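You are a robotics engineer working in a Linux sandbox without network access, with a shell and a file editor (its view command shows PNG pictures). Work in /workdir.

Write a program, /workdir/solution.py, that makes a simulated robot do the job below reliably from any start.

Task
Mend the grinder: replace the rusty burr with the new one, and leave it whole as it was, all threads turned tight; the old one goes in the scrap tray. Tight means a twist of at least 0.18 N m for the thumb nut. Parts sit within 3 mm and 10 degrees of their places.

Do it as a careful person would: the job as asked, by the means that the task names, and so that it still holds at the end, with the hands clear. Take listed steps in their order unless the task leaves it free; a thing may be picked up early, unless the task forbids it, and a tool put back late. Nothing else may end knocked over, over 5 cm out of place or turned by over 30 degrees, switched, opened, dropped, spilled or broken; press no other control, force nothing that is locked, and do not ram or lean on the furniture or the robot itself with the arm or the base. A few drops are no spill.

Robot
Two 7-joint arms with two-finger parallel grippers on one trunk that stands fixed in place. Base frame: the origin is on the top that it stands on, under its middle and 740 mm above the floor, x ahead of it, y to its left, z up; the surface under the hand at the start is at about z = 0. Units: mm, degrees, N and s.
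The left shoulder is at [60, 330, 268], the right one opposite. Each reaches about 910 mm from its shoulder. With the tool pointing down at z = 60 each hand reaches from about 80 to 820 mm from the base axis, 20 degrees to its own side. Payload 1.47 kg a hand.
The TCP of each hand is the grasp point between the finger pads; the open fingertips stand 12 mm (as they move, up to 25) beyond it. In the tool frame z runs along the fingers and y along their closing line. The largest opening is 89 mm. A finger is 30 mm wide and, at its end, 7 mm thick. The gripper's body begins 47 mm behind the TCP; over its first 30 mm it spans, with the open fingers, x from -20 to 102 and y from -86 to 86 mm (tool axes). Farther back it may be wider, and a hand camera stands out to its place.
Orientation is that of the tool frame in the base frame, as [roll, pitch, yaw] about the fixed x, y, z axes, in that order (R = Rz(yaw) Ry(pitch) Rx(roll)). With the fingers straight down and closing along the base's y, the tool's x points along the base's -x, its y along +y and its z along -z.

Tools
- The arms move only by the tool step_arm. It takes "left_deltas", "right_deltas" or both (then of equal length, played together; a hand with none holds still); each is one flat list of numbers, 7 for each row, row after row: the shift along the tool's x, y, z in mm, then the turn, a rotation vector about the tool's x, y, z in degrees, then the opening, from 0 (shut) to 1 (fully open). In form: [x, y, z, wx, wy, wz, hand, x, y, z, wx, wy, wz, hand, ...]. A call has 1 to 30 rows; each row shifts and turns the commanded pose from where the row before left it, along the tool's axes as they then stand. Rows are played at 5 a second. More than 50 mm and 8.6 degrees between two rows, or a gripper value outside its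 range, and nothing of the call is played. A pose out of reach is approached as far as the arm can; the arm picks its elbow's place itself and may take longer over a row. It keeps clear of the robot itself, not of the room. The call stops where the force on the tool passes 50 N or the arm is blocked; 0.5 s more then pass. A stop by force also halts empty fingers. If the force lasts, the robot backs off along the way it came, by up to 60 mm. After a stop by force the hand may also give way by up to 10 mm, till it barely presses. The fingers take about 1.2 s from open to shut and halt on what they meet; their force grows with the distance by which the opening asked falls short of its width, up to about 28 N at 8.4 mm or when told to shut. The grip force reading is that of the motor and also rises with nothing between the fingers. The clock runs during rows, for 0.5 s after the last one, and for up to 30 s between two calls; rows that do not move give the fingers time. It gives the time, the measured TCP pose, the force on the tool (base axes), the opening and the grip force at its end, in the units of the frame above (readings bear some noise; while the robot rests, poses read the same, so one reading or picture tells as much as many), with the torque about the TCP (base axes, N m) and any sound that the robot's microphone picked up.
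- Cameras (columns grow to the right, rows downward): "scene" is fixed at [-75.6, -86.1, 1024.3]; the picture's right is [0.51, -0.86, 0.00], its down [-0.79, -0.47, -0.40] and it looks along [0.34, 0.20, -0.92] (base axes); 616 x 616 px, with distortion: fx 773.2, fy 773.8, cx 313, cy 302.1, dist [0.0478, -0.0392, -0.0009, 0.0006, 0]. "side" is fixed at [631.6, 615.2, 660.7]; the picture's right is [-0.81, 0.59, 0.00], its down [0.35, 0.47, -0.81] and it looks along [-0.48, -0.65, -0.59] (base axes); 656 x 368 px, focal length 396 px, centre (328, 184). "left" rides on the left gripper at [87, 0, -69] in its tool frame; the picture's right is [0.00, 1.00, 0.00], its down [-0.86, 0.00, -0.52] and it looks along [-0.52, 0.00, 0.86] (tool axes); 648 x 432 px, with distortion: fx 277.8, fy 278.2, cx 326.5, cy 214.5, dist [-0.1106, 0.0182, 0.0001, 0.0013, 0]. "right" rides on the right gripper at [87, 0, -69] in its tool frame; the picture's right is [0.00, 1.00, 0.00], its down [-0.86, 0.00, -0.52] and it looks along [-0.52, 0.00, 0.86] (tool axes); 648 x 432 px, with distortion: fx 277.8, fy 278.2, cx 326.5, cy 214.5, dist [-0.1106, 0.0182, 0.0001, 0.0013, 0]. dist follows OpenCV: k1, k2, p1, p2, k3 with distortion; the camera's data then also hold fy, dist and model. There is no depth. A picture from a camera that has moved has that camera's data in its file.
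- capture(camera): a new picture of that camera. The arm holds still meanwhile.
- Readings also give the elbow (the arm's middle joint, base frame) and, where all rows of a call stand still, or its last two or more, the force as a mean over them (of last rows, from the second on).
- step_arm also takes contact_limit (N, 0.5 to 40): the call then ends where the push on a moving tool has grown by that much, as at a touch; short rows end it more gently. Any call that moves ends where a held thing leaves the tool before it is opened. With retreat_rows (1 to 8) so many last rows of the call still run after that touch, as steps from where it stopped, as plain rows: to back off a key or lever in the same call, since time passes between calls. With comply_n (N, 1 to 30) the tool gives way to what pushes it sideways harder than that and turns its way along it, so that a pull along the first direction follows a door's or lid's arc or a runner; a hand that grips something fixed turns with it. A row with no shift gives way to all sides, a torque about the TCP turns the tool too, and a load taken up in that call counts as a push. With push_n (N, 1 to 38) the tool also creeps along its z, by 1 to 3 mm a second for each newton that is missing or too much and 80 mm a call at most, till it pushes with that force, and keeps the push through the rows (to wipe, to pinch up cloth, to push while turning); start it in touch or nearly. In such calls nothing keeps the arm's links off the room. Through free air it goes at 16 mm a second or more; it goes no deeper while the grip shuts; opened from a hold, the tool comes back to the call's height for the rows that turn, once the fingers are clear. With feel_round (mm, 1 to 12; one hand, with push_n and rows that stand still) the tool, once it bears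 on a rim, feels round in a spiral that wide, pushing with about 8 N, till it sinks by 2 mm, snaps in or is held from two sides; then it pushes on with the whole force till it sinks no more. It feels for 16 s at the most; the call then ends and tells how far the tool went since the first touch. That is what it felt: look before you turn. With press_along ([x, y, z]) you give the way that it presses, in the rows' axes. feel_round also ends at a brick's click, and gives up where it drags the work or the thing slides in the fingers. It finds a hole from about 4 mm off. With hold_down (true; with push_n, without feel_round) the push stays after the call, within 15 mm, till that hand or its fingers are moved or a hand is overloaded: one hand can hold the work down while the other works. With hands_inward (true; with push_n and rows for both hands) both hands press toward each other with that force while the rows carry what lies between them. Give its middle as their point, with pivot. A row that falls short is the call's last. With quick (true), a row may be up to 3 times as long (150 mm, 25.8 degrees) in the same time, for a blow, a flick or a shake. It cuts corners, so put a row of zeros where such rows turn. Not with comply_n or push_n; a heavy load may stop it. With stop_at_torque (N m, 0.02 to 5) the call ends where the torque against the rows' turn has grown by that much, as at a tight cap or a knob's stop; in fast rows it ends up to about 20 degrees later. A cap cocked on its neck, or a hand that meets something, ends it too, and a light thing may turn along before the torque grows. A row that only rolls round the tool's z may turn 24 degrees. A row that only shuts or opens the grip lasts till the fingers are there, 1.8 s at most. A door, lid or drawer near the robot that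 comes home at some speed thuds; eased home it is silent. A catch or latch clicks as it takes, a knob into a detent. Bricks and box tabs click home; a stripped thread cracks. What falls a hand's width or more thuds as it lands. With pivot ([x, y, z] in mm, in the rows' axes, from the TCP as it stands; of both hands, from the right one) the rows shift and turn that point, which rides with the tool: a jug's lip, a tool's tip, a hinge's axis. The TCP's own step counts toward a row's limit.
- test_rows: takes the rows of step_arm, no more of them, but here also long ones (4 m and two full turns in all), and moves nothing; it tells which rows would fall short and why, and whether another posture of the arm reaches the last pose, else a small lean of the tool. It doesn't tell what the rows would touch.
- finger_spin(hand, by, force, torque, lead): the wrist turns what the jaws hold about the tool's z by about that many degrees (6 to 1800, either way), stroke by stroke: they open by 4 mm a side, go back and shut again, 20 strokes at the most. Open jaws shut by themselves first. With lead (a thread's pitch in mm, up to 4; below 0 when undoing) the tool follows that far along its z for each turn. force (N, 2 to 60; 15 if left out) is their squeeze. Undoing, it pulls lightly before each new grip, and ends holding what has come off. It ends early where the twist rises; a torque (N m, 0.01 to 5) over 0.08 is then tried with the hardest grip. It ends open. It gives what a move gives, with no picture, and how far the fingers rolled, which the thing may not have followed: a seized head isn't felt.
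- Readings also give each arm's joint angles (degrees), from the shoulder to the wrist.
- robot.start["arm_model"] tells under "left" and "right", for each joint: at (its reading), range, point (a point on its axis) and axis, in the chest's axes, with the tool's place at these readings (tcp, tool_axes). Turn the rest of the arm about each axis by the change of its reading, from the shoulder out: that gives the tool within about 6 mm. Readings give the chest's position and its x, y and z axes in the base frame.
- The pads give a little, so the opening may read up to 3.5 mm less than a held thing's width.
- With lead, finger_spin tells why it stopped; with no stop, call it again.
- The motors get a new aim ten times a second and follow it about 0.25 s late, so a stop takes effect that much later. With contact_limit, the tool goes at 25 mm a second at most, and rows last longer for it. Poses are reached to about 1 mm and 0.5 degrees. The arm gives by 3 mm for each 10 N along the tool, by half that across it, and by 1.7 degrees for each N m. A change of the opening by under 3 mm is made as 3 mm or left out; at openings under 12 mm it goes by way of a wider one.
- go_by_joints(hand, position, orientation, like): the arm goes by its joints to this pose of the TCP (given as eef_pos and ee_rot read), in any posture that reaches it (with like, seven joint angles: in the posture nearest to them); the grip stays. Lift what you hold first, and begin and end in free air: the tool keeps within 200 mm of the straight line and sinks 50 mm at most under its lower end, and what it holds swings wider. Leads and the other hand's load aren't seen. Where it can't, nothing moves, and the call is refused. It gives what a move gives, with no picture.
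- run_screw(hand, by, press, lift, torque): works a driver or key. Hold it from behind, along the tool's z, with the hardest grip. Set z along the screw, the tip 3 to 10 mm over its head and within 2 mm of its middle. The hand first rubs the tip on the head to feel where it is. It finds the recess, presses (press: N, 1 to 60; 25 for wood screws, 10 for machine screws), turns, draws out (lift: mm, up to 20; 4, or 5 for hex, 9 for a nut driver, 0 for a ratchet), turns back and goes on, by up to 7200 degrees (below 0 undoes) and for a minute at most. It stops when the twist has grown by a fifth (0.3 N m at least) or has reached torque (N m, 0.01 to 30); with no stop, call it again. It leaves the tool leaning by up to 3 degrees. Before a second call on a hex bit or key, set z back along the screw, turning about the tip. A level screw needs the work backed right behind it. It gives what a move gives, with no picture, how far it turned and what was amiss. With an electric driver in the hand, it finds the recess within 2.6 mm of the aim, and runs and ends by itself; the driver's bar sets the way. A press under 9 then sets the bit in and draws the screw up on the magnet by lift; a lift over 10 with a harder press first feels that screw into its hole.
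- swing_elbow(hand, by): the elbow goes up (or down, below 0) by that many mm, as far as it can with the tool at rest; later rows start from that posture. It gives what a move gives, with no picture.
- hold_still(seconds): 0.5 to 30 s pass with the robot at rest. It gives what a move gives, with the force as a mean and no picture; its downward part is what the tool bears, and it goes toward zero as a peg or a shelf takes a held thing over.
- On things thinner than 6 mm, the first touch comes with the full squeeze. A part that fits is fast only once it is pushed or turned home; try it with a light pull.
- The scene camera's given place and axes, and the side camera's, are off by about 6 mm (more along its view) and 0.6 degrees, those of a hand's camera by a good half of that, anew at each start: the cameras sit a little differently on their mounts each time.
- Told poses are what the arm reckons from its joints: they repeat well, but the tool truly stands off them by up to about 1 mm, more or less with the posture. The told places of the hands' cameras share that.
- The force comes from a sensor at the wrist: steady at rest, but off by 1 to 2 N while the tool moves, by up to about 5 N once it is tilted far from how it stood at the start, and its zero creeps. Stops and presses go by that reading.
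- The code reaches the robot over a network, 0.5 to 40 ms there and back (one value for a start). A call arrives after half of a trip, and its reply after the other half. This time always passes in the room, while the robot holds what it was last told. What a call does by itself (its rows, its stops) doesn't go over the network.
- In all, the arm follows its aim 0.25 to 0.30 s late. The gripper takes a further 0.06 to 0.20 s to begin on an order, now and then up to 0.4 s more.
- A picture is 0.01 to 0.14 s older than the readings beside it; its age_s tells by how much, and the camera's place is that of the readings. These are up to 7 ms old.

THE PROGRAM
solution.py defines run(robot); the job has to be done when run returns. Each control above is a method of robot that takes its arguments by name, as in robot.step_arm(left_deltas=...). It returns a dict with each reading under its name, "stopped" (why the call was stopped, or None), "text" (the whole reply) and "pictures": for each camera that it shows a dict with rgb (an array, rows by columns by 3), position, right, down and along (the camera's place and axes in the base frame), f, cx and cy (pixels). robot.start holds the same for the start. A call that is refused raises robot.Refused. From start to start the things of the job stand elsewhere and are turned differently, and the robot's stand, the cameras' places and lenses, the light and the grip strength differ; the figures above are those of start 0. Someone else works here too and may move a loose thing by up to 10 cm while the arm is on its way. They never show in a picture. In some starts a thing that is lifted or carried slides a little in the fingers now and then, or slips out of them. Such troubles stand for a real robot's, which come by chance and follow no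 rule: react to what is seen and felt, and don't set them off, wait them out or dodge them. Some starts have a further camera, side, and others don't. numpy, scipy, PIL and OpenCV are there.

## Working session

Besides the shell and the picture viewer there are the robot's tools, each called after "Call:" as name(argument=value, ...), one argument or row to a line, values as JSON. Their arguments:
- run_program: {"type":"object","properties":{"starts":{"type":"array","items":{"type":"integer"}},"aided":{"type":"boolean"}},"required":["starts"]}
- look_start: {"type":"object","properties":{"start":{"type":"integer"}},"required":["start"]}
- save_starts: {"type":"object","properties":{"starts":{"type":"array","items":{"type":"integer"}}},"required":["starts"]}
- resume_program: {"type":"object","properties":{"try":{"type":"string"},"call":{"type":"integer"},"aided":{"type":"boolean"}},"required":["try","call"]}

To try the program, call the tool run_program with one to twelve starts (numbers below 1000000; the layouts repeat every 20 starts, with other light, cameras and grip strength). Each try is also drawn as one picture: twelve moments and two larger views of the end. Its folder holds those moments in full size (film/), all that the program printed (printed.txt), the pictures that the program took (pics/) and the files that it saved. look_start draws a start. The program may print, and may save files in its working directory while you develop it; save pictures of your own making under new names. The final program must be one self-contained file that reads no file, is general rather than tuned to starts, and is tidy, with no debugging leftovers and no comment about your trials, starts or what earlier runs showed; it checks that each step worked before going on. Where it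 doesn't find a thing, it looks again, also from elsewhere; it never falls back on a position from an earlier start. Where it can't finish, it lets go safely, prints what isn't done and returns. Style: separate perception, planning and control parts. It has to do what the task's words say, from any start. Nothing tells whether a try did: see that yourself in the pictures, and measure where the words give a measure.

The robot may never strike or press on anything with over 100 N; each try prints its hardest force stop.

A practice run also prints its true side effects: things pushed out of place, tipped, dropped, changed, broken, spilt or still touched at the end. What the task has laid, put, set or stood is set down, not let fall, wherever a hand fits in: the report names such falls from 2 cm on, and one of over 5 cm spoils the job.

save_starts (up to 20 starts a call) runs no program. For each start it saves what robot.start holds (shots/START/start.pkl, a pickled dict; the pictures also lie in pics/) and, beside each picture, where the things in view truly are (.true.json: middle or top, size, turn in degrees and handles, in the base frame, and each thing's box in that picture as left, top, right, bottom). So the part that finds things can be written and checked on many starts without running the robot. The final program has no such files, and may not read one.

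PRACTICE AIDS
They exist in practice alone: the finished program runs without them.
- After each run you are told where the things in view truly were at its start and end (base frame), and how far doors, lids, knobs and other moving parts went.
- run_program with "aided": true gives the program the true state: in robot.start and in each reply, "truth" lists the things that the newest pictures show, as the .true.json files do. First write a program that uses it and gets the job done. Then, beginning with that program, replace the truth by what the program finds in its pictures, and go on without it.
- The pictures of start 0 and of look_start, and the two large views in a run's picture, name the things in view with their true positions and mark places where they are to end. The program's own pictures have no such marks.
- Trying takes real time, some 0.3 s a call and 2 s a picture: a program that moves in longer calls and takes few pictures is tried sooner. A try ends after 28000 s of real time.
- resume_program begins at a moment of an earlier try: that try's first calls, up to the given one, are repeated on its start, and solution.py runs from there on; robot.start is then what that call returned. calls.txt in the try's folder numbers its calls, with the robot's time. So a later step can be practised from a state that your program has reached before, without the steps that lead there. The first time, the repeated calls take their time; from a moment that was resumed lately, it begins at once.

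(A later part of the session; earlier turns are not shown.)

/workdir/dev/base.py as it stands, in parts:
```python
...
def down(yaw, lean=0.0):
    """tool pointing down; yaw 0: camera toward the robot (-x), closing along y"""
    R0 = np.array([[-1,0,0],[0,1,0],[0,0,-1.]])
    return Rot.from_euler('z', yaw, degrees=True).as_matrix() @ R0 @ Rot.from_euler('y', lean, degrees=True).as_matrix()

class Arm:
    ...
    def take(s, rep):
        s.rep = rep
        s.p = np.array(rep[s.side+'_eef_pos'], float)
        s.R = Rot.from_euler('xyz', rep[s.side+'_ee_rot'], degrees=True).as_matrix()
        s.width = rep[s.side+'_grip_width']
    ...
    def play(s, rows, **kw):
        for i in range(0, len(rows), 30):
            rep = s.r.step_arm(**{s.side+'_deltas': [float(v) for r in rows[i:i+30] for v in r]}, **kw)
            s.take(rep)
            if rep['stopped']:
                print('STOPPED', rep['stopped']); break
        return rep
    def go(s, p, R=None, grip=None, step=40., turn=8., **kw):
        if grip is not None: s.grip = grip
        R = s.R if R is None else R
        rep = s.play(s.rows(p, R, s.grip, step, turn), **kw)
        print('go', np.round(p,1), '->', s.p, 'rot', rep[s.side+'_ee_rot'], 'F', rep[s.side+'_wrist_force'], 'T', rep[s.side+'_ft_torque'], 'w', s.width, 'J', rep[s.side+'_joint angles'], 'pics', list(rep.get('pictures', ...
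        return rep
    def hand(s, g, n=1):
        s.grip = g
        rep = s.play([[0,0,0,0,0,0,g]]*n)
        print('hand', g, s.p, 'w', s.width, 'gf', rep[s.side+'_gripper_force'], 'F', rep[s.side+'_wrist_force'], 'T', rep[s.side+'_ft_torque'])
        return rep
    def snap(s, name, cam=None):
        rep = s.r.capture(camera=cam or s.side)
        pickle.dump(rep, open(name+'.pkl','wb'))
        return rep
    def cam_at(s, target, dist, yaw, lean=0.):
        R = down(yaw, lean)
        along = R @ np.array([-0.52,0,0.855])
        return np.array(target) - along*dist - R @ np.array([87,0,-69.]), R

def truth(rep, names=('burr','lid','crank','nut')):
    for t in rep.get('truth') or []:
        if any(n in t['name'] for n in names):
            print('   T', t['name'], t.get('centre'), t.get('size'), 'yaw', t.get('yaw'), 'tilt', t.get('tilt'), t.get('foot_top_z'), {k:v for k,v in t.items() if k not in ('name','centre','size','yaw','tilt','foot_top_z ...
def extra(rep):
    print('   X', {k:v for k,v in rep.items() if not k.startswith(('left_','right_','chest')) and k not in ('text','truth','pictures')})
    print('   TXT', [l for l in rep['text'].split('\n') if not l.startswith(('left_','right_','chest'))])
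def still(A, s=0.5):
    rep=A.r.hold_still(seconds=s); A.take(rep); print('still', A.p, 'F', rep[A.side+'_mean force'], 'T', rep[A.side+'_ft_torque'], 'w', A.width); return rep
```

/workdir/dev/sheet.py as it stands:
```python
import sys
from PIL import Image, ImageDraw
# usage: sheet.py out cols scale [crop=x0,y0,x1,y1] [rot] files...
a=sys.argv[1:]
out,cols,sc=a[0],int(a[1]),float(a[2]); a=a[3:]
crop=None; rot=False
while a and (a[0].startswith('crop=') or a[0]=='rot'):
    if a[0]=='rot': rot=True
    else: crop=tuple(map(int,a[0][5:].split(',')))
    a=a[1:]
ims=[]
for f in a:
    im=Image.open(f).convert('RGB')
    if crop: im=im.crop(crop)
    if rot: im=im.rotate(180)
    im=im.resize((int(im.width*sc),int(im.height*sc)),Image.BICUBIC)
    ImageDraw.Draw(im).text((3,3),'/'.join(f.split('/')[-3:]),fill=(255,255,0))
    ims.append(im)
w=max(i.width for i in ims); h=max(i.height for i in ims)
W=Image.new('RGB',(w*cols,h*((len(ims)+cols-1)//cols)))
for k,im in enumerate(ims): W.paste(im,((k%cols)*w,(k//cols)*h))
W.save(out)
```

View /workdir/tmp/a.png

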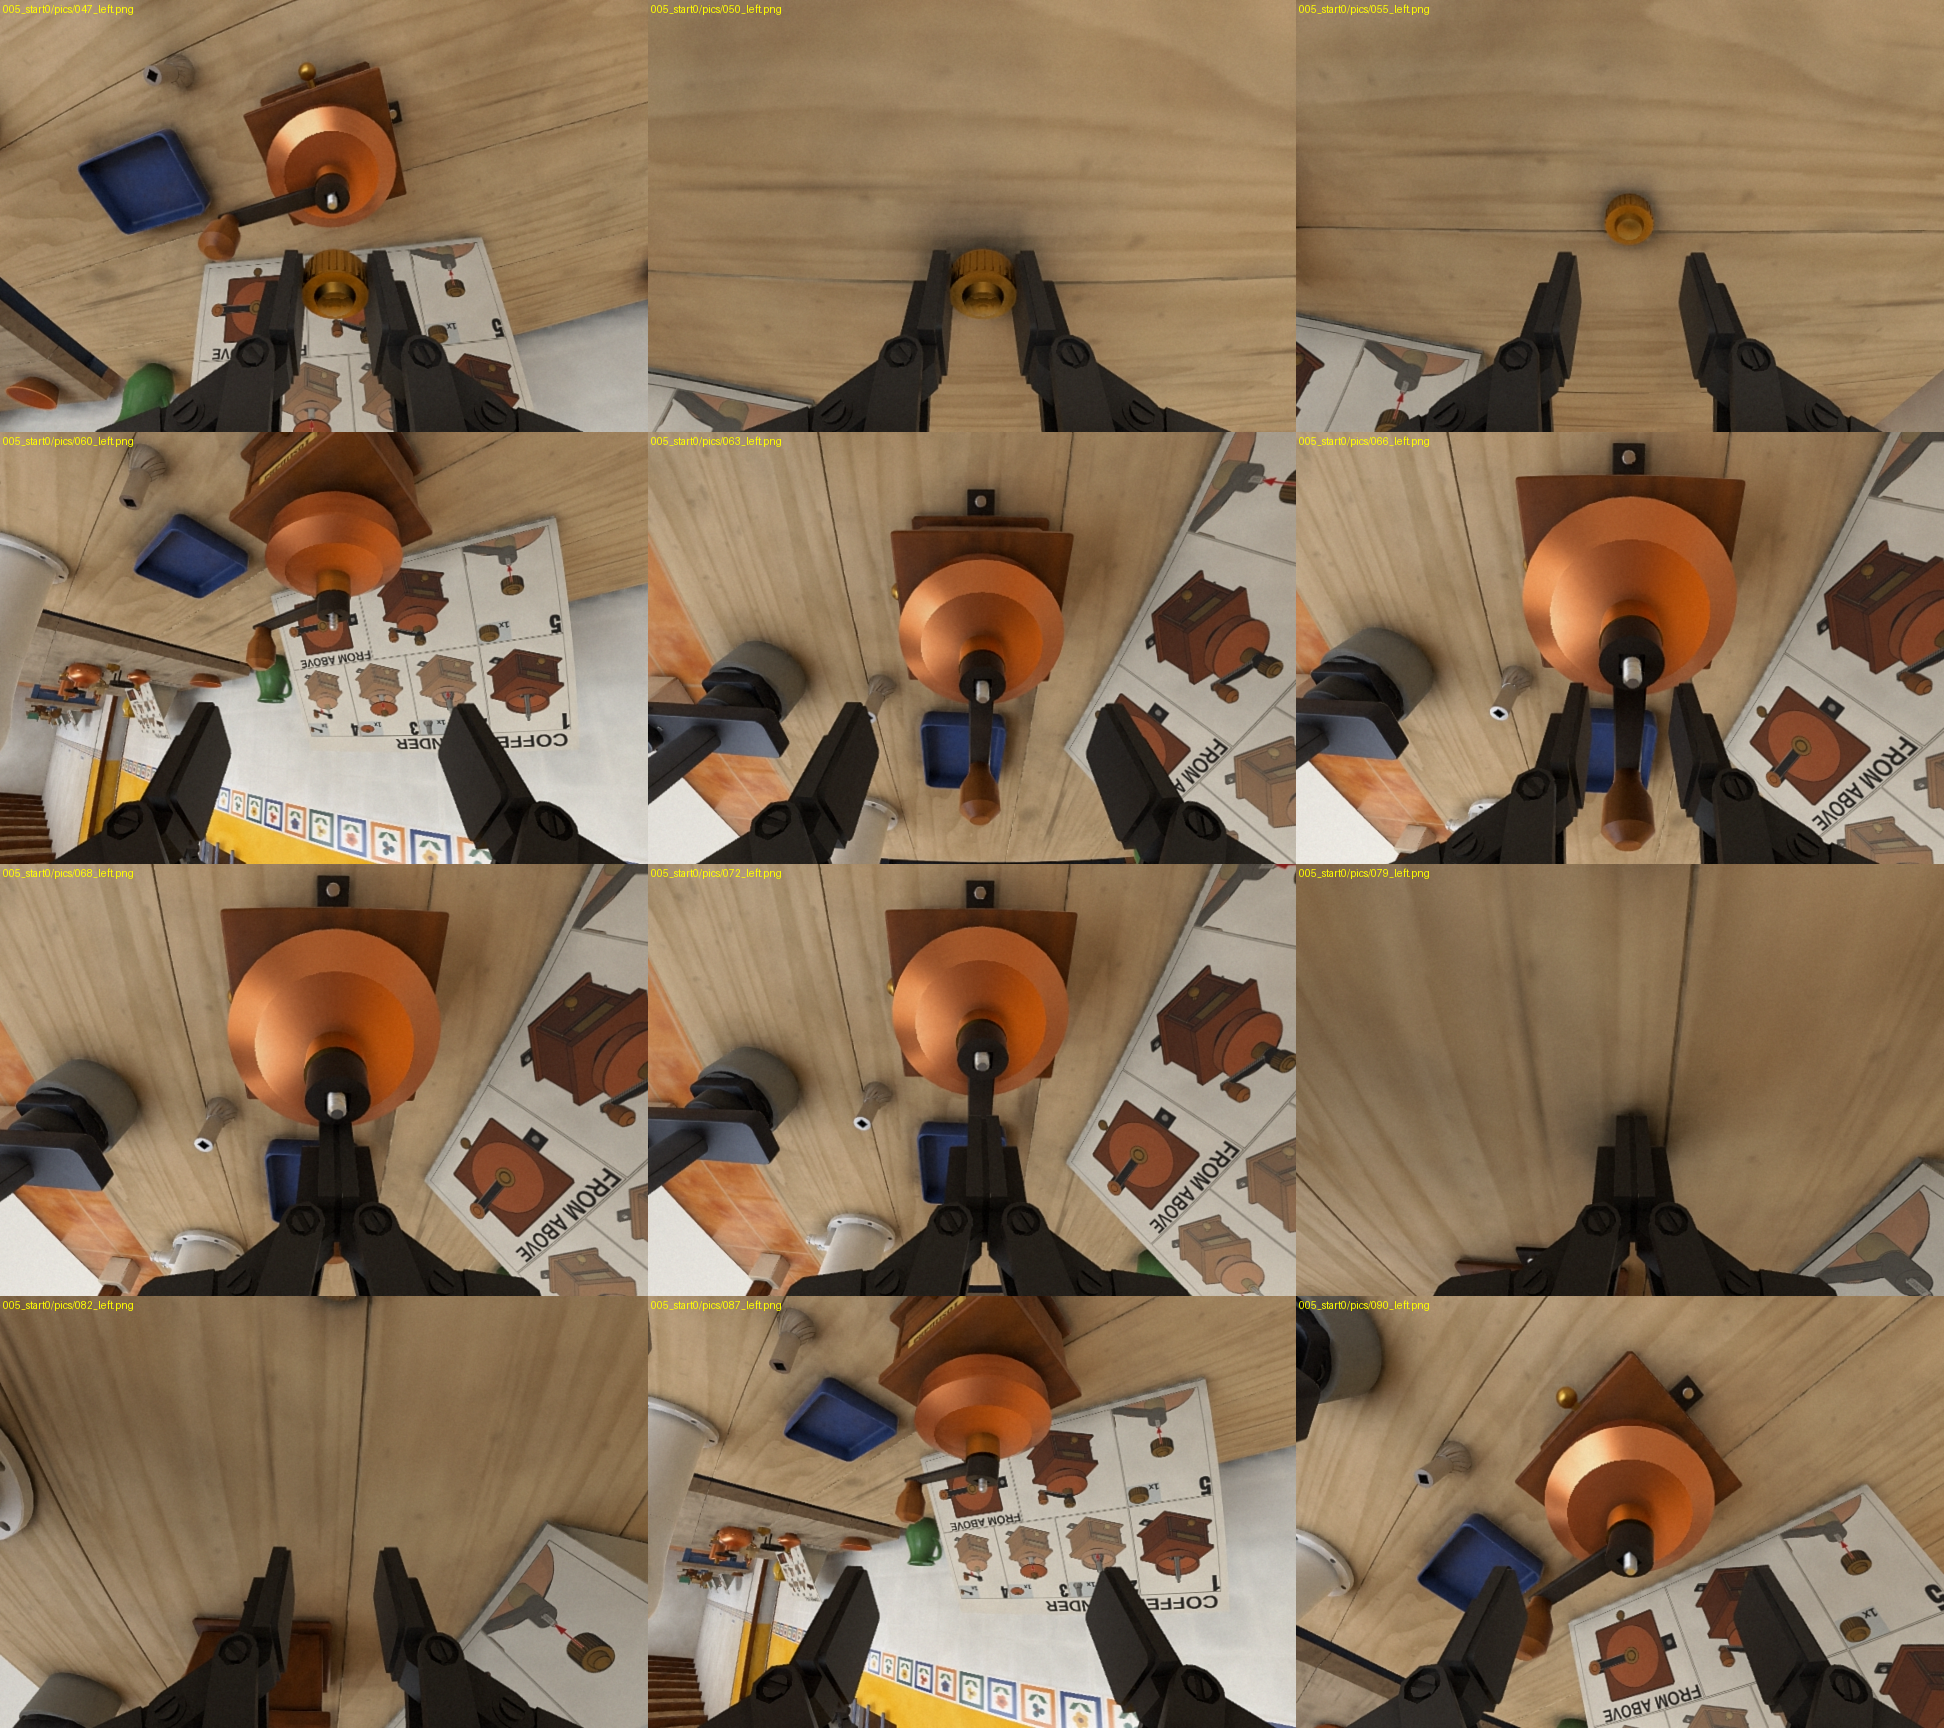

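```bash
cd /workdir; P=runs/005_start0/pics; python3 dev/sheet.py tmp/a.png 2 4 crop=220,120,420,320 $P/060_left.png $P/066_left.png $P/068_left.png runs/003_start0/pics/024_left.png
cat > dev/e5.py <<'EOF'
def run(robot):
    L = Arm(robot,'left'); Rr = Arm(robot,'right')
    L.grip=1
    L.go([270,120,200], down(-90), grip=0.45)
    L.go([270,120,177]); L.snap('a5')
    L.hand(0); L.snap('a6')
    L.go([270,120,210], step=3, contact_limit=10); still(L); truth(L.snap('a7'),['crank'])
    L.go([270,120,260]); still(L)
    L.go([330,330,260]); L.go([330,330,50]);
    L.go([330,330,15], step=2, contact_limit=3); still(L); truth(L.snap('a8'),['crank'])
    L.hand(0.4); L.go([330,330,70]); truth(L.snap('a9'),['crank'])
    L.go([330,330,260], grip=1)
    p,R = L.cam_at([270,120,160], 150, 0, -40)
    L.go(p+[0,0,60],R); L.go(p,R); L.snap('a10')
    L.go([270,120,230], down(0)); L.go([270,120,195]); L.snap('a11')
    L.go([270,120,160], grip=0.45); L.snap('a12')
    L.hand(0); L.snap('a13')
    L.go([270,120,230], step=3, contact_limit=10); still(L); truth(L.snap('a14'),['lid'])
    L.go([270,120,260]); 
    L.go([230,450,260]); L.go([230,450,70]);
    L.go([230,450,15], step=2, contact_limit=3); still(L); truth(L.snap('a15'),['lid'])
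    L.hand(0.45); L.go([230,450,90]); truth(L.snap('a16'),['lid'])
    L.go([230,450,260], grip=1)
    L.go(p+[0,0,60],R); L.go(p,R); L.snap('a17')
    L.go([270,120,230], down(0)); L.go([270,120,195]); truth(L.snap('a18'))
    L.go([330,120,195]); L.snap('a19')
EOF
cat dev/base.py dev/e5.py > solution.py
```

```text
(no output)
```

View /workdir/tmp/a.png

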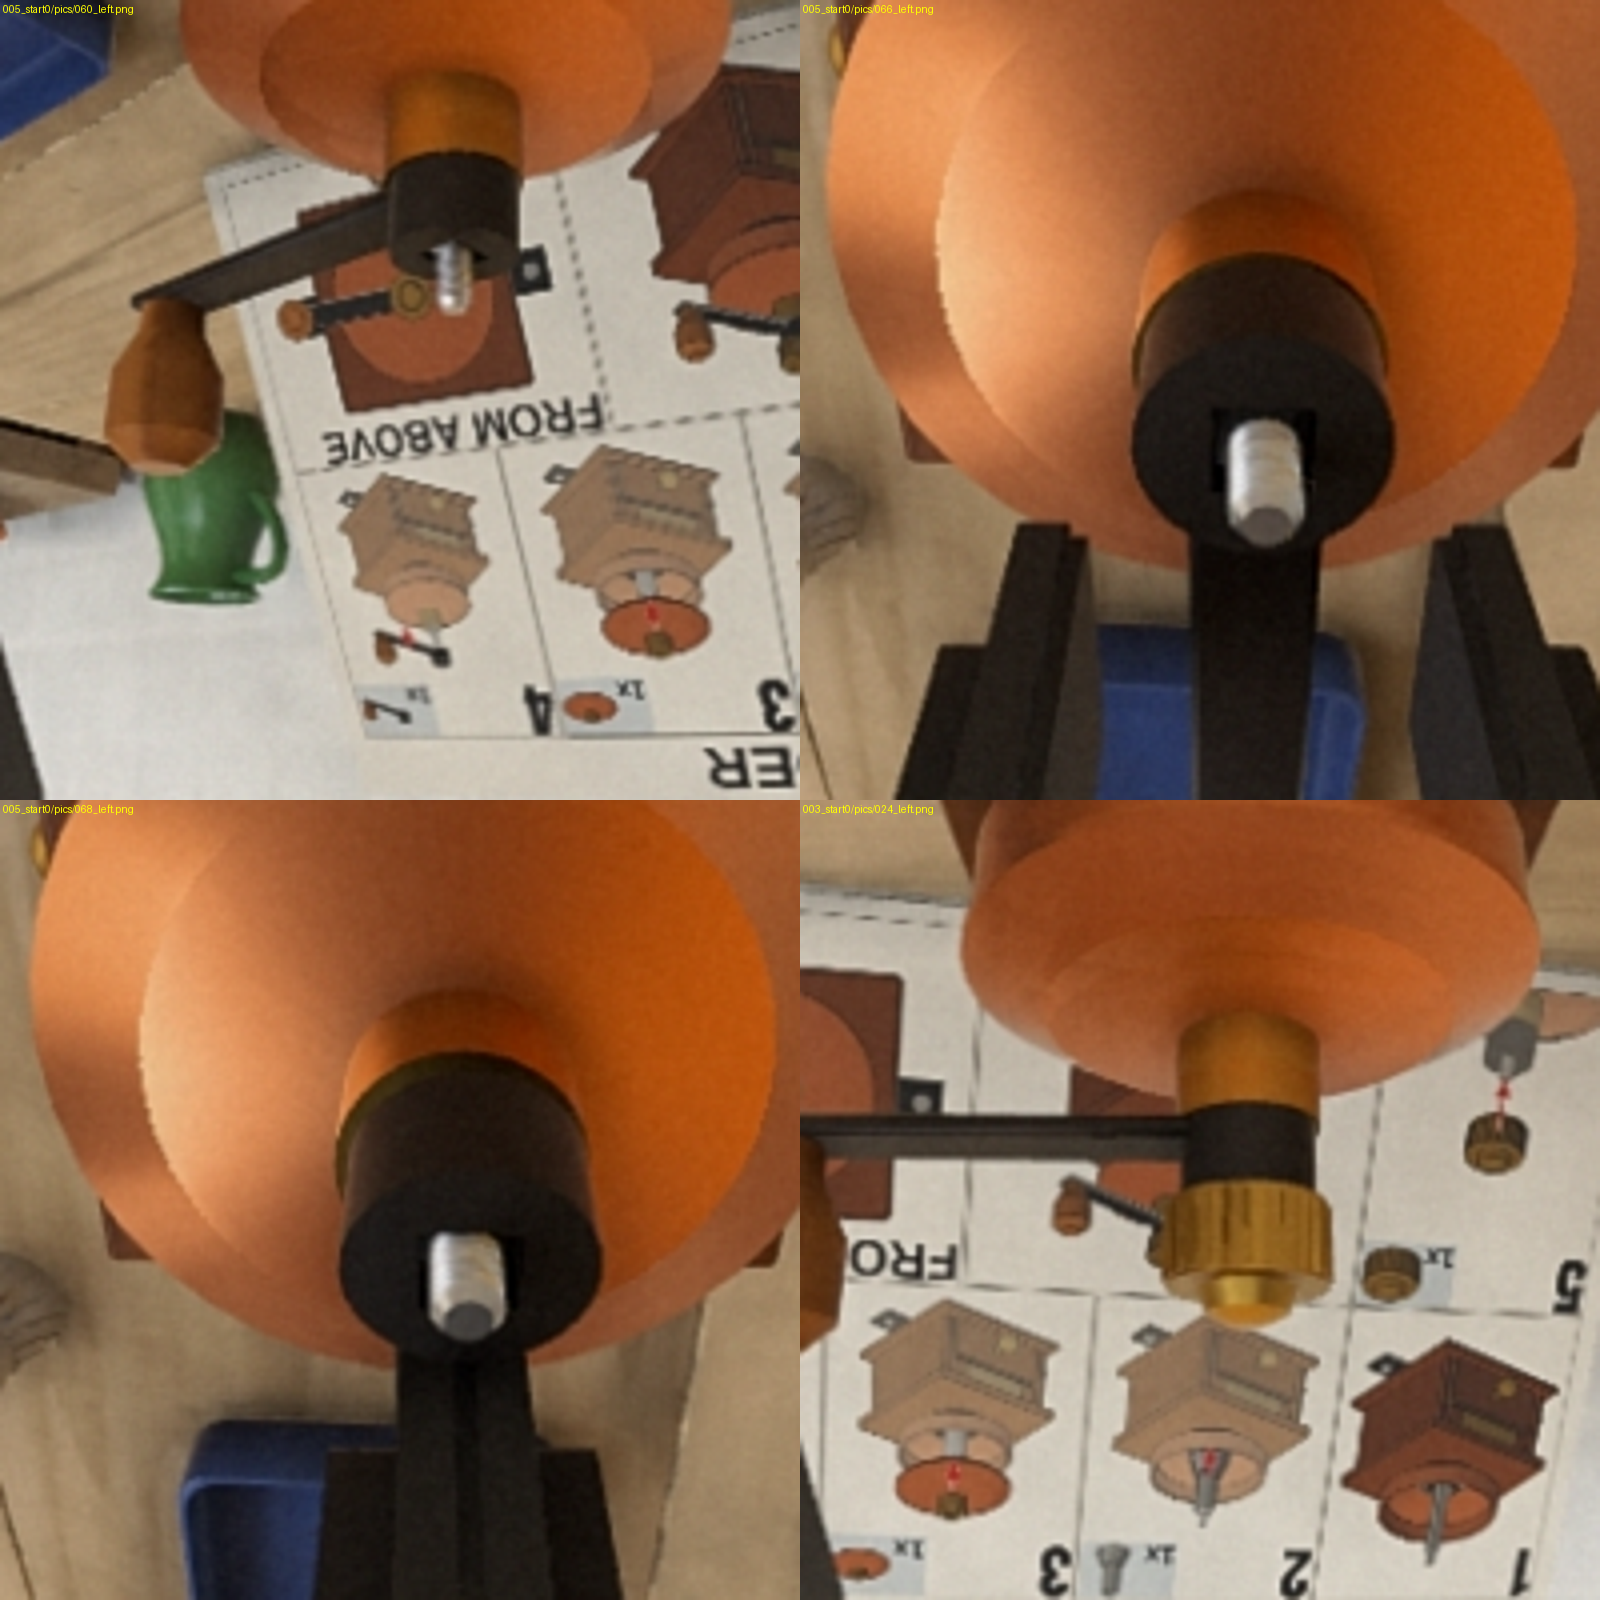

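Call:
resume_program(
  try="005_start0",
  call=76,
  aided=true,
)

```text
start 0: the program ran to its end; ended at 317 s after 50 calls; force stops 0; side effects: none; picture: runs/006_start0/film.png
truly, at the start (base frame, mm): new burr middle [150.0, -14.0, 28.0], turned 39.0 degrees; hopper lid middle [270.0, 120.0, 132.0], turned -90.0 degrees; grinder crank middle [270.0, 79.0, 170.0], turned -90.0 degrees; thumb nut middle [270.0, 120.0, 174.0], turned -90.0 degrees; scrap tray top [251.0, -123.0, 4.0], turned 88.0 degrees; grounds drawer middle [255.0, 120.0, 24.0], slid to 0.0 (shut 0.0, open 60.0); grinder leaflet middle [534.0, 61.0, 133.0], turned -101.0 degrees
truly, at the end (base frame, mm): new burr middle [150.0, -14.0, 28.0], turned 39.0 degrees; hopper lid middle [231.0, 450.0, 18.0], turned -90.0 degrees; grinder crank middle [331.0, 290.0, 20.0], turned -90.0 degrees; thumb nut middle [331.0, 420.0, 10.0], turned 90.0 degrees; rusty burr middle [270.0, 120.0, 94.0], turned -90.0 degrees; scrap tray top [251.0, -123.0, 4.0], turned 88.0 degrees; grounds drawer middle [255.0, 120.0, 24.0], slid to 0.0 (shut 0.0, open 60.0); grinder leaflet middle [534.0, 61.0, 133.0], turned -101.0 degrees; scrap tray middle [251.0, -123.0, 14.0], turned 88.0 degrees
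truly, parts that move: grounds drawer slides from 0 (shut) to 60 (open) mm: 0 at the start, 0 to 0 on the way, 0 at the end
] -> [230.9 450.2  69.7] rot [-179.8, 0.0, -179.8] F [-0.1, 0.1, -0.9] T [-0.01, -0.02, 0.03] w 24.9 J [-50.9, -42.0, 23.7, 178.7, 23.4, 43.3, 129.9] pics []
STOPPED stopped in row 14 (left hand): the force on the tool changed by as much as was asked; the commanded pose now lies on the row's line, as far along as the tool got
go [230 450  15] -> [231.5 450.6  45.9] rot [-179.8, 0.1, -179.9] F [0.0, 0.0, -0.1] T [-0.02, -0.04, 0.02] w 24.9 J [-50.6, -33.6, 25.0, 179.8, 25.2, 33.8, 129.4] pics []
still [231.5 450.6  45.9] F [-0.05, 0.02, -0.04] T [0.0, -0.03, 0.02] w 24.9
   T hopper lid [231.0, 450.0, 18.0] [100.0, 100.0, 36.0] yaw -90.0 tilt 0 [0.0, 36.0] {}
hand 0.45 [231.5 450.6  45.8] w 40.5 gf 0.1 F [0.0, 0.2, -0.3] T [-0.02, -0.01, 0.02]
go [230 450  90] -> [229.4 449.1  90. ] rot [-179.9, 0.1, -179.8] F [-0.1, 0.0, -0.1] T [0.01, -0.04, 0.02] w 40.5 J [-51.1, -48.2, 22.4, 177.6, 21.9, 50.4, 130.1] pics []
   T hopper lid [231.0, 450.0, 18.0] [100.0, 100.0, 36.0] yaw -90.0 tilt 0 [0.0, 36.0] {}
go [230 450 260] -> [229.9 450.2 259.8] rot [180.0, 0.4, -179.8] F [-0.1, -0.1, -0.4] T [0.03, -0.04, 0.01] w 88.7 J [-56.1, -59.4, 13.7, 153.9, 12.1, 84.6, 130.1] pics []
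go [238.8 120.  271.2] -> [233.5 303.6 265.7] rot [-179.9, 17.7, -180.0] F [-0.5, 0.6, 0.1] T [-0.07, -0.07, -0.01] w 88.7 J [-7.0, -89.3, 9.4, 165.6, 11.2, 85.8, 175.5] pics []
go [238.8 120.  211.2] -> [233.6 303.6 265.8] rot [-179.8, 17.7, -180.0] F [-0.3, 0.6, 0.0] T [-0.08, -0.06, -0.01] w 88.7 J [-7.1, -89.2, 9.3, 165.6, 11.3, 85.8, 175.4] pics []
go [270 120 230] -> [270.4 119.8 229.4] rot [179.9, -0.1, -179.9] F [0.0, -0.1, 0.0] T [0.03, -0.02, 0.02] w 88.7 J [-33.6, -72.9, 52.4, 142.5, 49.5, 97.1, 175.5] pics []
go [270 120 195] -> [270.5 120.5 195.3] rot [180.0, 0.0, -179.9] F [0.1, 0.5, 0.0] T [-0.06, -0.01, 0.02] w 88.7 J [-35.0, -78.1, 56.9, 146.4, 55.7, 97.1, 173.0] pics []
   T new burr [150.0, -14.0, 28.0] [33.0, 33.0, 56.0] yaw 39.0 tilt 0 [0.0, 56.0] {}
   T hopper lid [231.0, 450.0, 18.0] [100.0, 100.0, 36.0] yaw -90.0 tilt 0 [0.0, 36.0] {}
   T grinder crank [331.0, 290.0, 20.0] [104.0, 25.0, 40.0] yaw -90.0 tilt 0 [0.0, 40.0] {}
   T thumb nut [331.0, 420.0, 10.0] [27.0, 27.0, 20.0] yaw 90.0 tilt 0 [0.0, 20.0] {}
   T rusty burr [270.0, 120.0, 94.0] [33.0, 33.0, 56.0] yaw -90.0 tilt 0 [66.0, 122.0] {}
go [330 120 195] -> [329.6 119.1 195.2] rot [180.0, -0.2, -180.0] F [-0.3, 0.4, -0.3] T [-0.05, -0.06, 0.02] w 88.7 J [-46.3, -70.3, 62.5, 139.2, 56.7, 91.9, 169.1] pics []
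```

```bash
cd /workdir; R=$(ls -d runs/* | tail -1); echo $R; cat $R/printed.txt | cut -c1-150; tail -1 $R/calls.txt; python3 dev/sheet.py tmp/b.png 3 1 $(ls $R/pics/*left.png | tail -n +2)
```

```text
runs/006_start0
go [270 120 200] -> [270. 120. 200.] rot [-179.9, -0.1, 89.8] F [0.0, 0.4, -0.3] T [-0.04, -0.02, 0.02] w 39.5 J [5.9, -40.5, 34.8, 150.5, 23.8, 66.6,
go [270 120 177] -> [269.9 119.9 177. ] rot [-179.8, -0.2, 89.9] F [0.4, 0.3, -0.2] T [-0.03, 0.04, 0.02] w 39.5 J [5.9, -38.7, 36.6, 153.2, 24.9, 62.
hand 0 [270.3 120.  178.1] w 22.0 gf 28.1 F [1.3, 0.4, 0.0] T [-0.02, -0.08, 0.0]
go [270 120 210] -> [270.3 120.1 209.2] rot [-179.8, -0.2, 89.9] F [-0.2, 0.0, -0.7] T [0.05, -0.05, 0.02] w 22.0 J [5.7, -41.0, 34.2, 149.3, 23.3, 68
still [270.2 120.1 209.1] F [-0.28, -0.11, -0.67] T [0.07, -0.05, 0.02] w 22.0
   T grinder crank [270.0, 77.0, 197.0] [104.0, 25.0, 40.0] yaw -90.0 tilt 8 [170.0, 224.0] {}
go [270 120 260] -> [269.6 120.1 260. ] rot [-179.8, -0.2, 90.0] F [-0.5, -0.3, -0.7] T [0.09, -0.09, 0.01] w 22.0 J [5.1, -42.7, 31.0, 142.2, 20.9, 7
still [269.6 119.9 259.8] F [-0.28, -0.09, -0.98] T [0.07, -0.07, 0.02] w 22.0
go [330 330 260] -> [330.3 330.2 259.6] rot [-179.8, -0.3, 89.9] F [-0.3, 0.2, -0.9] T [0.02, -0.06, 0.02] w 22.0 J [-6.1, -41.9, 4.9, 146.9, 3.1, 75.
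go [330 330  50] -> [329.6 328.7  50.7] rot [180.0, -0.1, 89.9] F [-0.2, -0.1, -0.9] T [0.06, -0.04, 0.02] w 22.0 J [-6.8, -17.1, 8.6, 168.9, 5.0, 28.
STOPPED stopped in row 15 (left hand): the force on the tool changed by as much as was asked; the commanded pose now lies on the row's line, as far al
go [330 330  15] -> [331.  330.9  26.4] rot [180.0, 0.1, 89.9] F [-0.1, 0.3, 0.4] T [-0.1, -0.04, 0.02] w 22.0 J [-7.6, -10.1, 8.6, 169.2, 4.5, 20.9, 
still [331.1 330.9  26.4] F [-0.14, 0.31, 0.32] T [-0.06, -0.02, 0.02] w 22.0
   T grinder crank [331.0, 290.0, 20.0] [104.0, 25.0, 40.0] yaw -90.0 tilt 0 [0.0, 40.0] {}
hand 0.4 [331.1 330.9  26.4] w 35.1 gf 0.0 F [0.0, 0.0, -0.2] T [0.01, -0.02, 0.02]
go [330 330  70] -> [329.9 329.4  70. ] rot [179.9, 0.0, 89.9] F [-0.1, 0.1, 0.1] T [-0.01, -0.04, 0.02] w 35.1 J [-6.7, -22.0, 8.2, 168.3, 5.6, 33.5,
   T grinder crank [331.0, 290.0, 20.0] [104.0, 25.0, 40.0] yaw -90.0 tilt 0 [0.0, 40.0] {}
go [330 330 260] -> [330.2 329.5 259.2] rot [-180.0, -0.1, 89.9] F [-0.3, 0.1, -0.2] T [0.0, -0.07, 0.02] w 88.3 J [-7.7, -42.2, 6.2, 147.1, 4.2, 75.0
go [238.8 120.  271.2] -> [246.5 136.  270.9] rot [176.8, 37.1, 171.3] F [-0.3, 0.2, -0.1] T [-0.01, -0.05, 0.0] w 88.3 J [-14.3, -115.2, 45.5, 160.7,
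go [238.8 120.  211.2] -> [246.4 135.9 269.8] rot [176.8, 37.0, 171.2] F [-0.3, 0.4, -0.2] T [-0.04, -0.06, -0.01] w 88.3 J [-14.2, -115.3, 45.7, 160.
go [270 120 230] -> [270.  119.3 230.7] rot [-179.7, 0.1, -179.9] F [-0.1, 0.3, -0.2] T [-0.05, -0.02, 0.03] w 88.3 J [-37.4, -77.6, 52.2, 142.0, 52.2
go [270 120 195] -> [270.7 120.7 195.2] rot [-179.7, 0.2, -179.8] F [-0.5, -0.1, -0.1] T [0.01, -0.09, 0.02] w 88.3 J [-35.0, -78.3, 56.8, 146.7, 56.0
go [270 120 160] -> [270.2 120.3 159.6] rot [-179.8, 0.0, -179.8] F [0.0, 0.3, 0.1] T [-0.04, -0.01, 0.03] w 40.1 J [-32.7, -77.8, 62.3, 150.4, 60.2, 
hand 0 [270.2 120.3 159.5] w 24.9 gf 27.5 F [0.2, 0.1, 0.2] T [0.0, 0.02, 0.03]
go [270 120 230] -> [269.1 120.2 229.7] rot [-179.8, 0.1, -179.8] F [-0.1, 0.2, -0.8] T [-0.03, -0.03, 0.02] w 24.9 J [-37.5, -78.3, 52.2, 142.3, 52.4
still [269.1 120.1 229.6] F [-0.01, 0.17, -0.86] T [-0.01, -0.03, 0.02] w 24.9
   T hopper lid [269.0, 120.0, 202.0] [100.0, 100.0, 36.0] yaw -90.0 tilt 0 [184.0, 220.0] {}
go [270 120 260] -> [270.6 120.2 259.8] rot [-179.7, 0.1, -179.7] F [-0.3, -0.1, -0.7] T [0.02, -0.06, 0.02] w 24.9 J [-40.3, -77.3, 48.7, 137.9, 49.9
go [230 450 260] -> [231.  450.3 260. ] rot [-179.7, 0.0, -179.8] F [-0.1, 0.2, -0.7] T [-0.01, -0.05, 0.02] w 24.9 J [-55.7, -58.6, 13.6, 153.4, 11.9
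go [230 450  70] -> [230.9 450.2  69.7] rot [-179.8, 0.0, -179.8] F [-0.1, 0.1, -0.9] T [-0.01, -0.02, 0.03] w 24.9 J [-50.9, -42.0, 23.7, 178.7, 23.4
STOPPED stopped in row 14 (left hand): the force on the tool changed by as much as was asked; the commanded pose now lies on the row's line, as far al
go [230 450  15] -> [231.5 450.6  45.9] rot [-179.8, 0.1, -179.9] F [0.0, 0.0, -0.1] T [-0.02, -0.04, 0.02] w 24.9 J [-50.6, -33.6, 25.0, 179.8, 25.2,
still [231.5 450.6  45.9] F [-0.05, 0.02, -0.04] T [0.0, -0.03, 0.02] w 24.9
   T hopper lid [231.0, 450.0, 18.0] [100.0, 100.0, 36.0] yaw -90.0 tilt 0 [0.0, 36.0] {}
hand 0.45 [231.5 450.6  45.8] w 40.5 gf 0.1 F [0.0, 0.2, -0.3] T [-0.02, -0.01, 0.02]
go [230 450  90] -> [229.4 449.1  90. ] rot [-179.9, 0.1, -179.8] F [-0.1, 0.0, -0.1] T [0.01, -0.04, 0.02] w 40.5 J [-51.1, -48.2, 22.4, 177.6, 21.9,
   T hopper lid [231.0, 450.0, 18.0] [100.0, 100.0, 36.0] yaw -90.0 tilt 0 [0.0, 36.0] {}
go [230 450 260] -> [229.9 450.2 259.8] rot [180.0, 0.4, -179.8] F [-0.1, -0.1, -0.4] T [0.03, -0.04, 0.01] w 88.7 J [-56.1, -59.4, 13.7, 153.9, 12.1,
go [238.8 120.  271.2] -> [233.5 303.6 265.7] rot [-179.9, 17.7, -180.0] F [-0.5, 0.6, 0.1] T [-0.07, -0.07, -0.01] w 88.7 J [-7.0, -89.3, 9.4, 165.6,
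go [238.8 120.  211.2] -> [233.6 303.6 265.8] rot [-179.8, 17.7, -180.0] F [-0.3, 0.6, 0.0] T [-0.08, -0.06, -0.01] w 88.7 J [-7.1, -89.2, 9.3, 165.6,
go [270 120 230] -> [270.4 119.8 229.4] rot [179.9, -0.1, -179.9] F [0.0, -0.1, 0.0] T [0.03, -0.02, 0.02] w 88.7 J [-33.6, -72.9, 52.4, 142.5, 49.5, 
go [270 120 195] -> [270.5 120.5 195.3] rot [180.0, 0.0, -179.9] F [0.1, 0.5, 0.0] T [-0.06, -0.01, 0.02] w 88.7 J [-35.0, -78.1, 56.9, 146.4, 55.7, 9
   T new burr [150.0, -14.0, 28.0] [33.0, 33.0, 56.0] yaw 39.0 tilt 0 [0.0, 56.0] {}
   T hopper lid [231.0, 450.0, 18.0] [100.0, 100.0, 36.0] yaw -90.0 tilt 0 [0.0, 36.0] {}
   T grinder crank [331.0, 290.0, 20.0] [104.0, 25.0, 40.0] yaw -90.0 tilt 0 [0.0, 40.0] {}
   T thumb nut [331.0, 420.0, 10.0] [27.0, 27.0, 20.0] yaw 90.0 tilt 0 [0.0, 20.0] {}
   T rusty burr [270.0, 120.0, 94.0] [33.0, 33.0, 56.0] yaw -90.0 tilt 0 [66.0, 122.0] {}
go [330 120 195] -> [329.6 119.1 195.2] rot [180.0, -0.2, -180.0] F [-0.3, 0.4, -0.3] T [-0.05, -0.06, 0.02] w 88.7 J [-46.3, -70.3, 62.5, 139.2, 56.7
126 316.8 s capture
```

View /workdir/tmp/b.png

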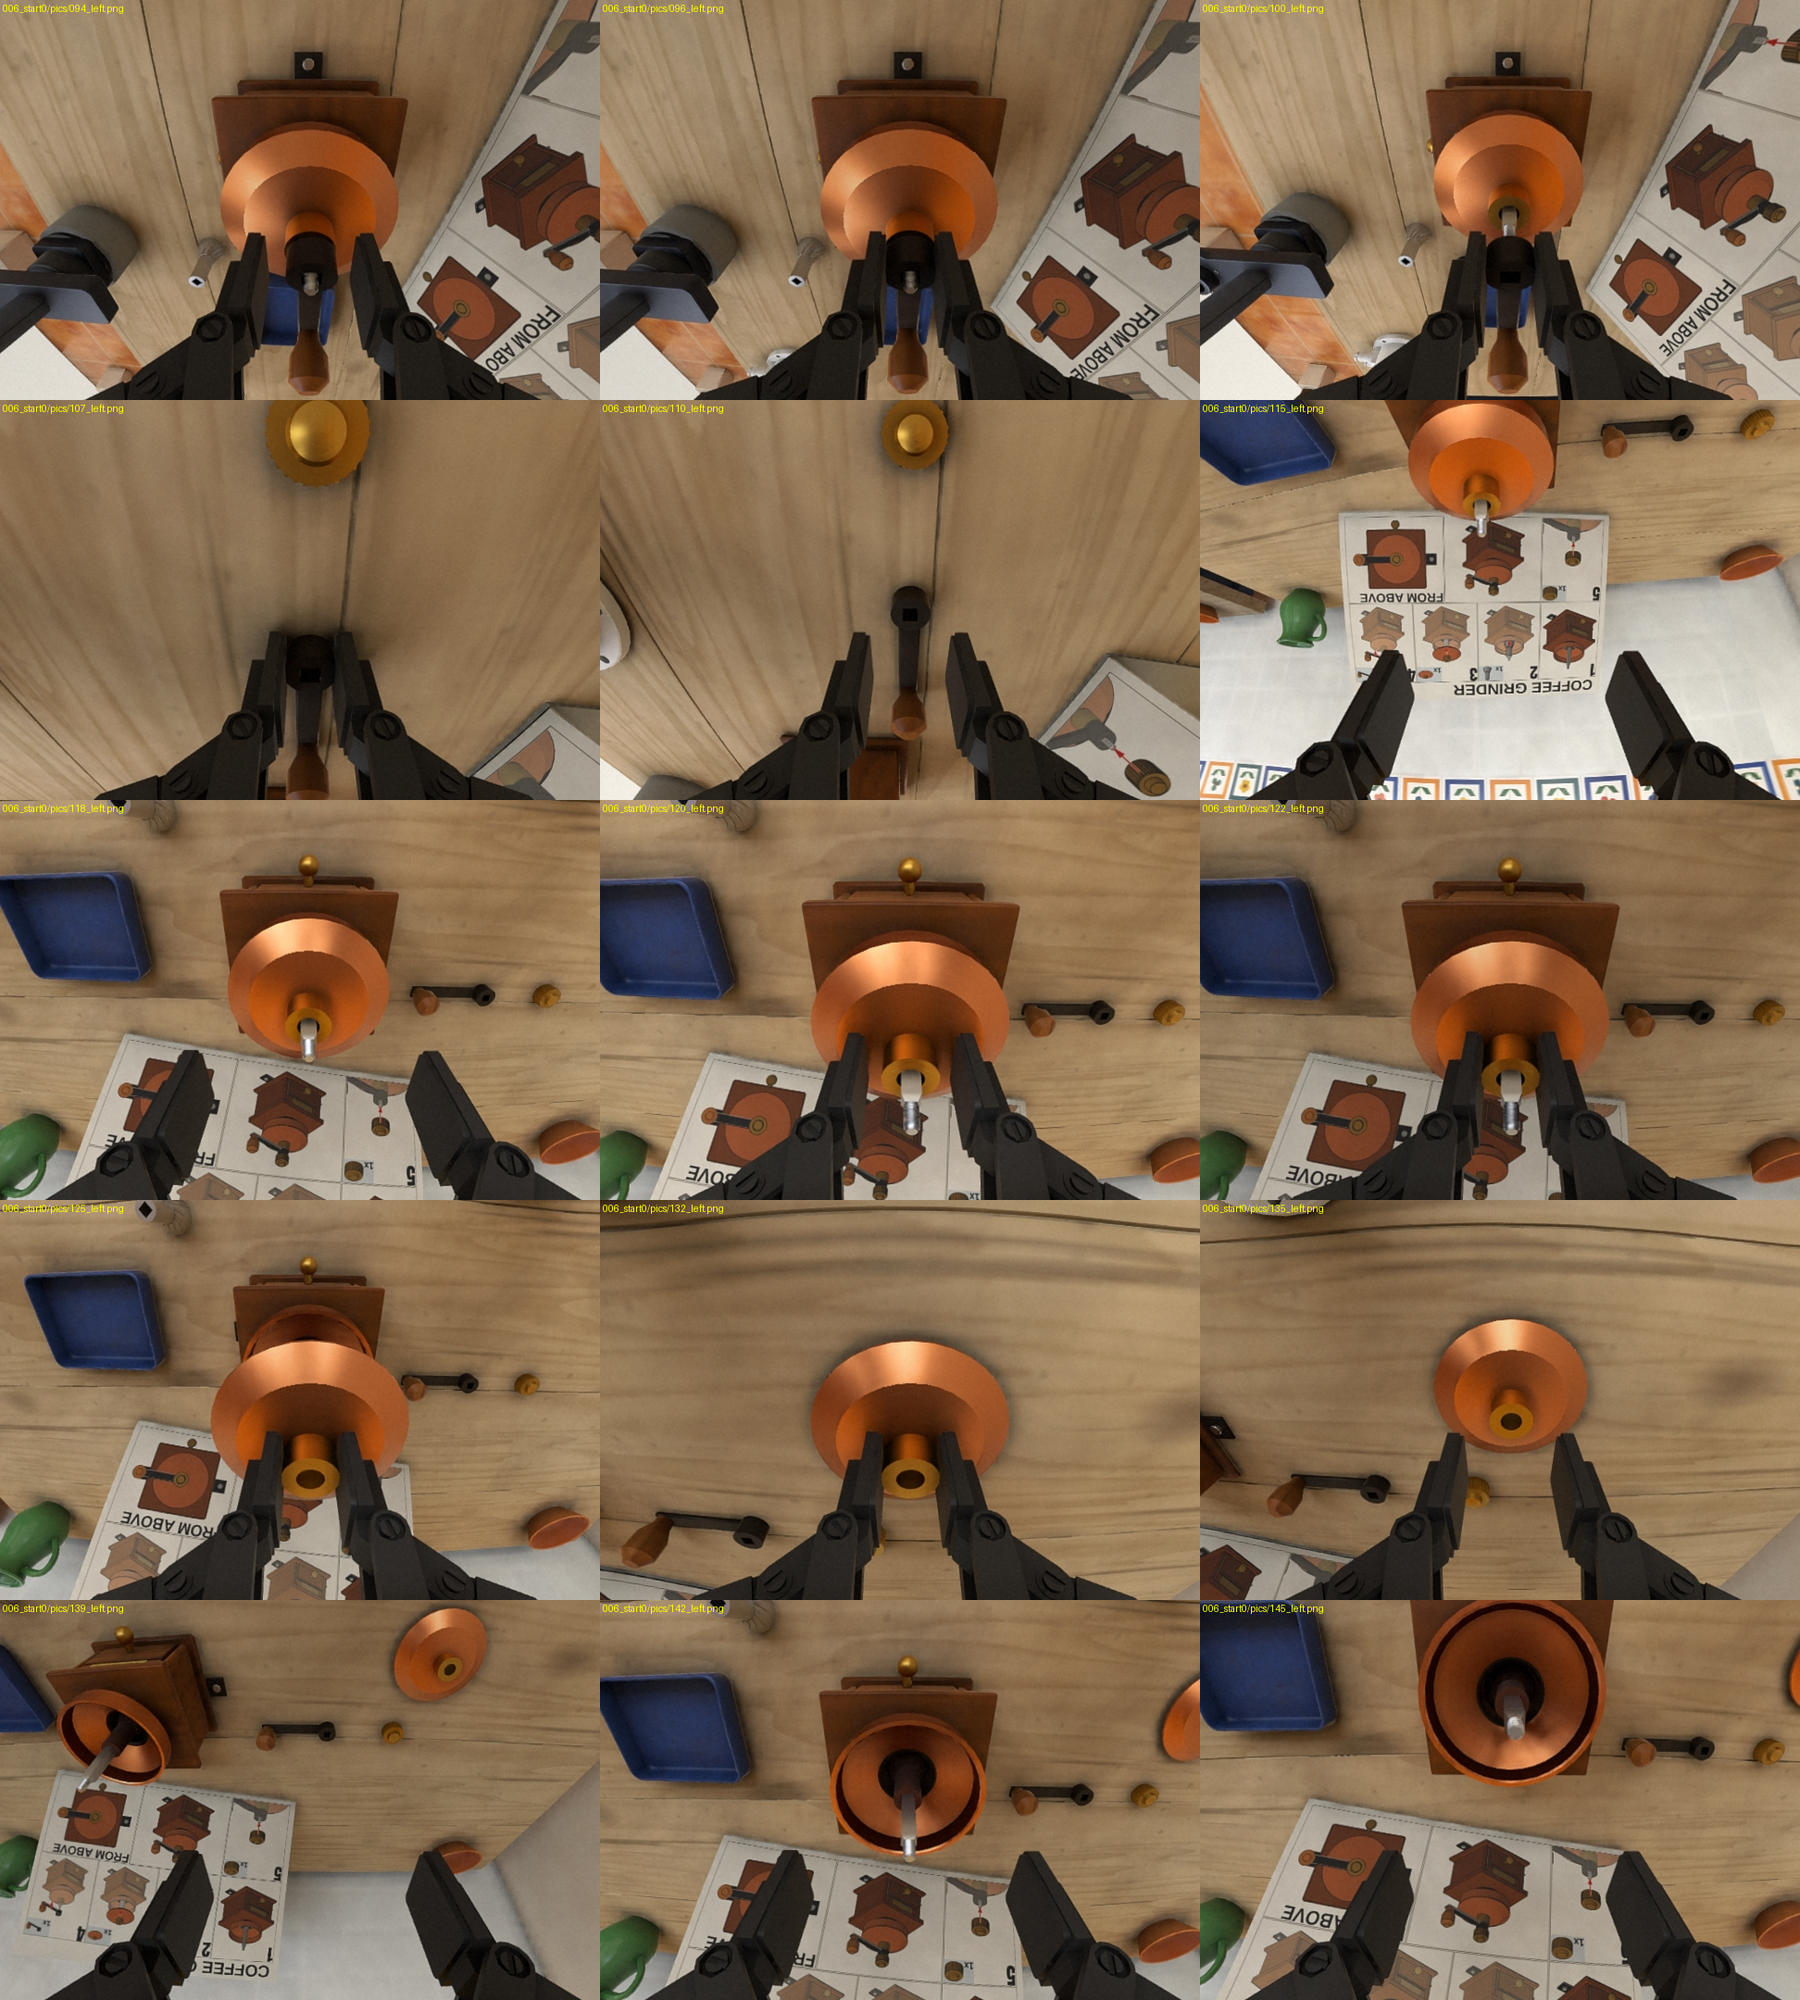

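```bash
cd /workdir; sed -i "s/print('go', np.round(p,1), '->', s.p, 'rot', rep\[s.side+'_ee_rot'\], 'F', rep\[s.side+'_wrist_force'\], 'T', rep\[s.side+'_ft_torque'\], 'w', s.width, 'J', rep\[s.side+'_joint angles'\], 'pics', list(rep.get('pictures', {})))/if kw or np.linalg.norm(p-s.p)>2: print('go', np.round(p,1), '->', s.p, 'F', rep[s.side+'_wrist_force'], 'T', rep[s.side+'_ft_torque'], 'w', s.width)/; s/print('STOPPED', rep\['stopped'\])/print('STOPPED', rep['stopped'][:90])/" dev/base.py
cat > dev/e6.py <<'EOF'
def run(robot):
    L = Arm(robot,'left'); Rr = Arm(robot,'right')
    L.grip=1
    L.go([270,120,250])
    rep=robot.go_by_joints(hand='left', position=[270,120,250], orientation=[180,0,180], like=[60,-36,-13,146,-8,69,-128]); L.take(rep); extra(rep); print(rep['left_joint angles'])
    L.go([270,120,200], down(0), grip=0.4)
    L.go([270,120,135], step=10, contact_limit=5); L.snap('c0')
    L.hand(0); L.snap('c1')
    L.go([270,120,290], step=5, contact_limit=10); still(L); truth(L.snap('c2'),['rusty'])
    L.go([330,120,290]); L.snap('c3')
    L.go([251,-123,290], down(0)); L.go([251,-123,90]);
    L.go([251,-123,40], step=2, contact_limit=3); still(L); truth(L.snap('c4'),['rusty'])
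    L.hand(0.4); L.go([251,-123,130]); L.snap('c5')
    L.go([251,-123,250])
    L.go([270,120,250]); L.go([300,120,205]); L.snap('c6')
    L.go([270,120,250])
    L.go([150,-14,250], down(39-90)); L.go([150,-14,100]); L.snap('c7')
    L.go([150,-14,69]); L.snap('c8'); L.hand(0); L.snap('c9')
    L.go([150,-14,270]); still(L)
    L.go([270,120,270], down(0)); truth(L.snap('c10'),['new'])
    L.go([270,120,250]); truth(L.snap('c11'),['new'])
EOF
cat dev/base.py dev/e6.py > solution.py
```

```text
(no output)
```

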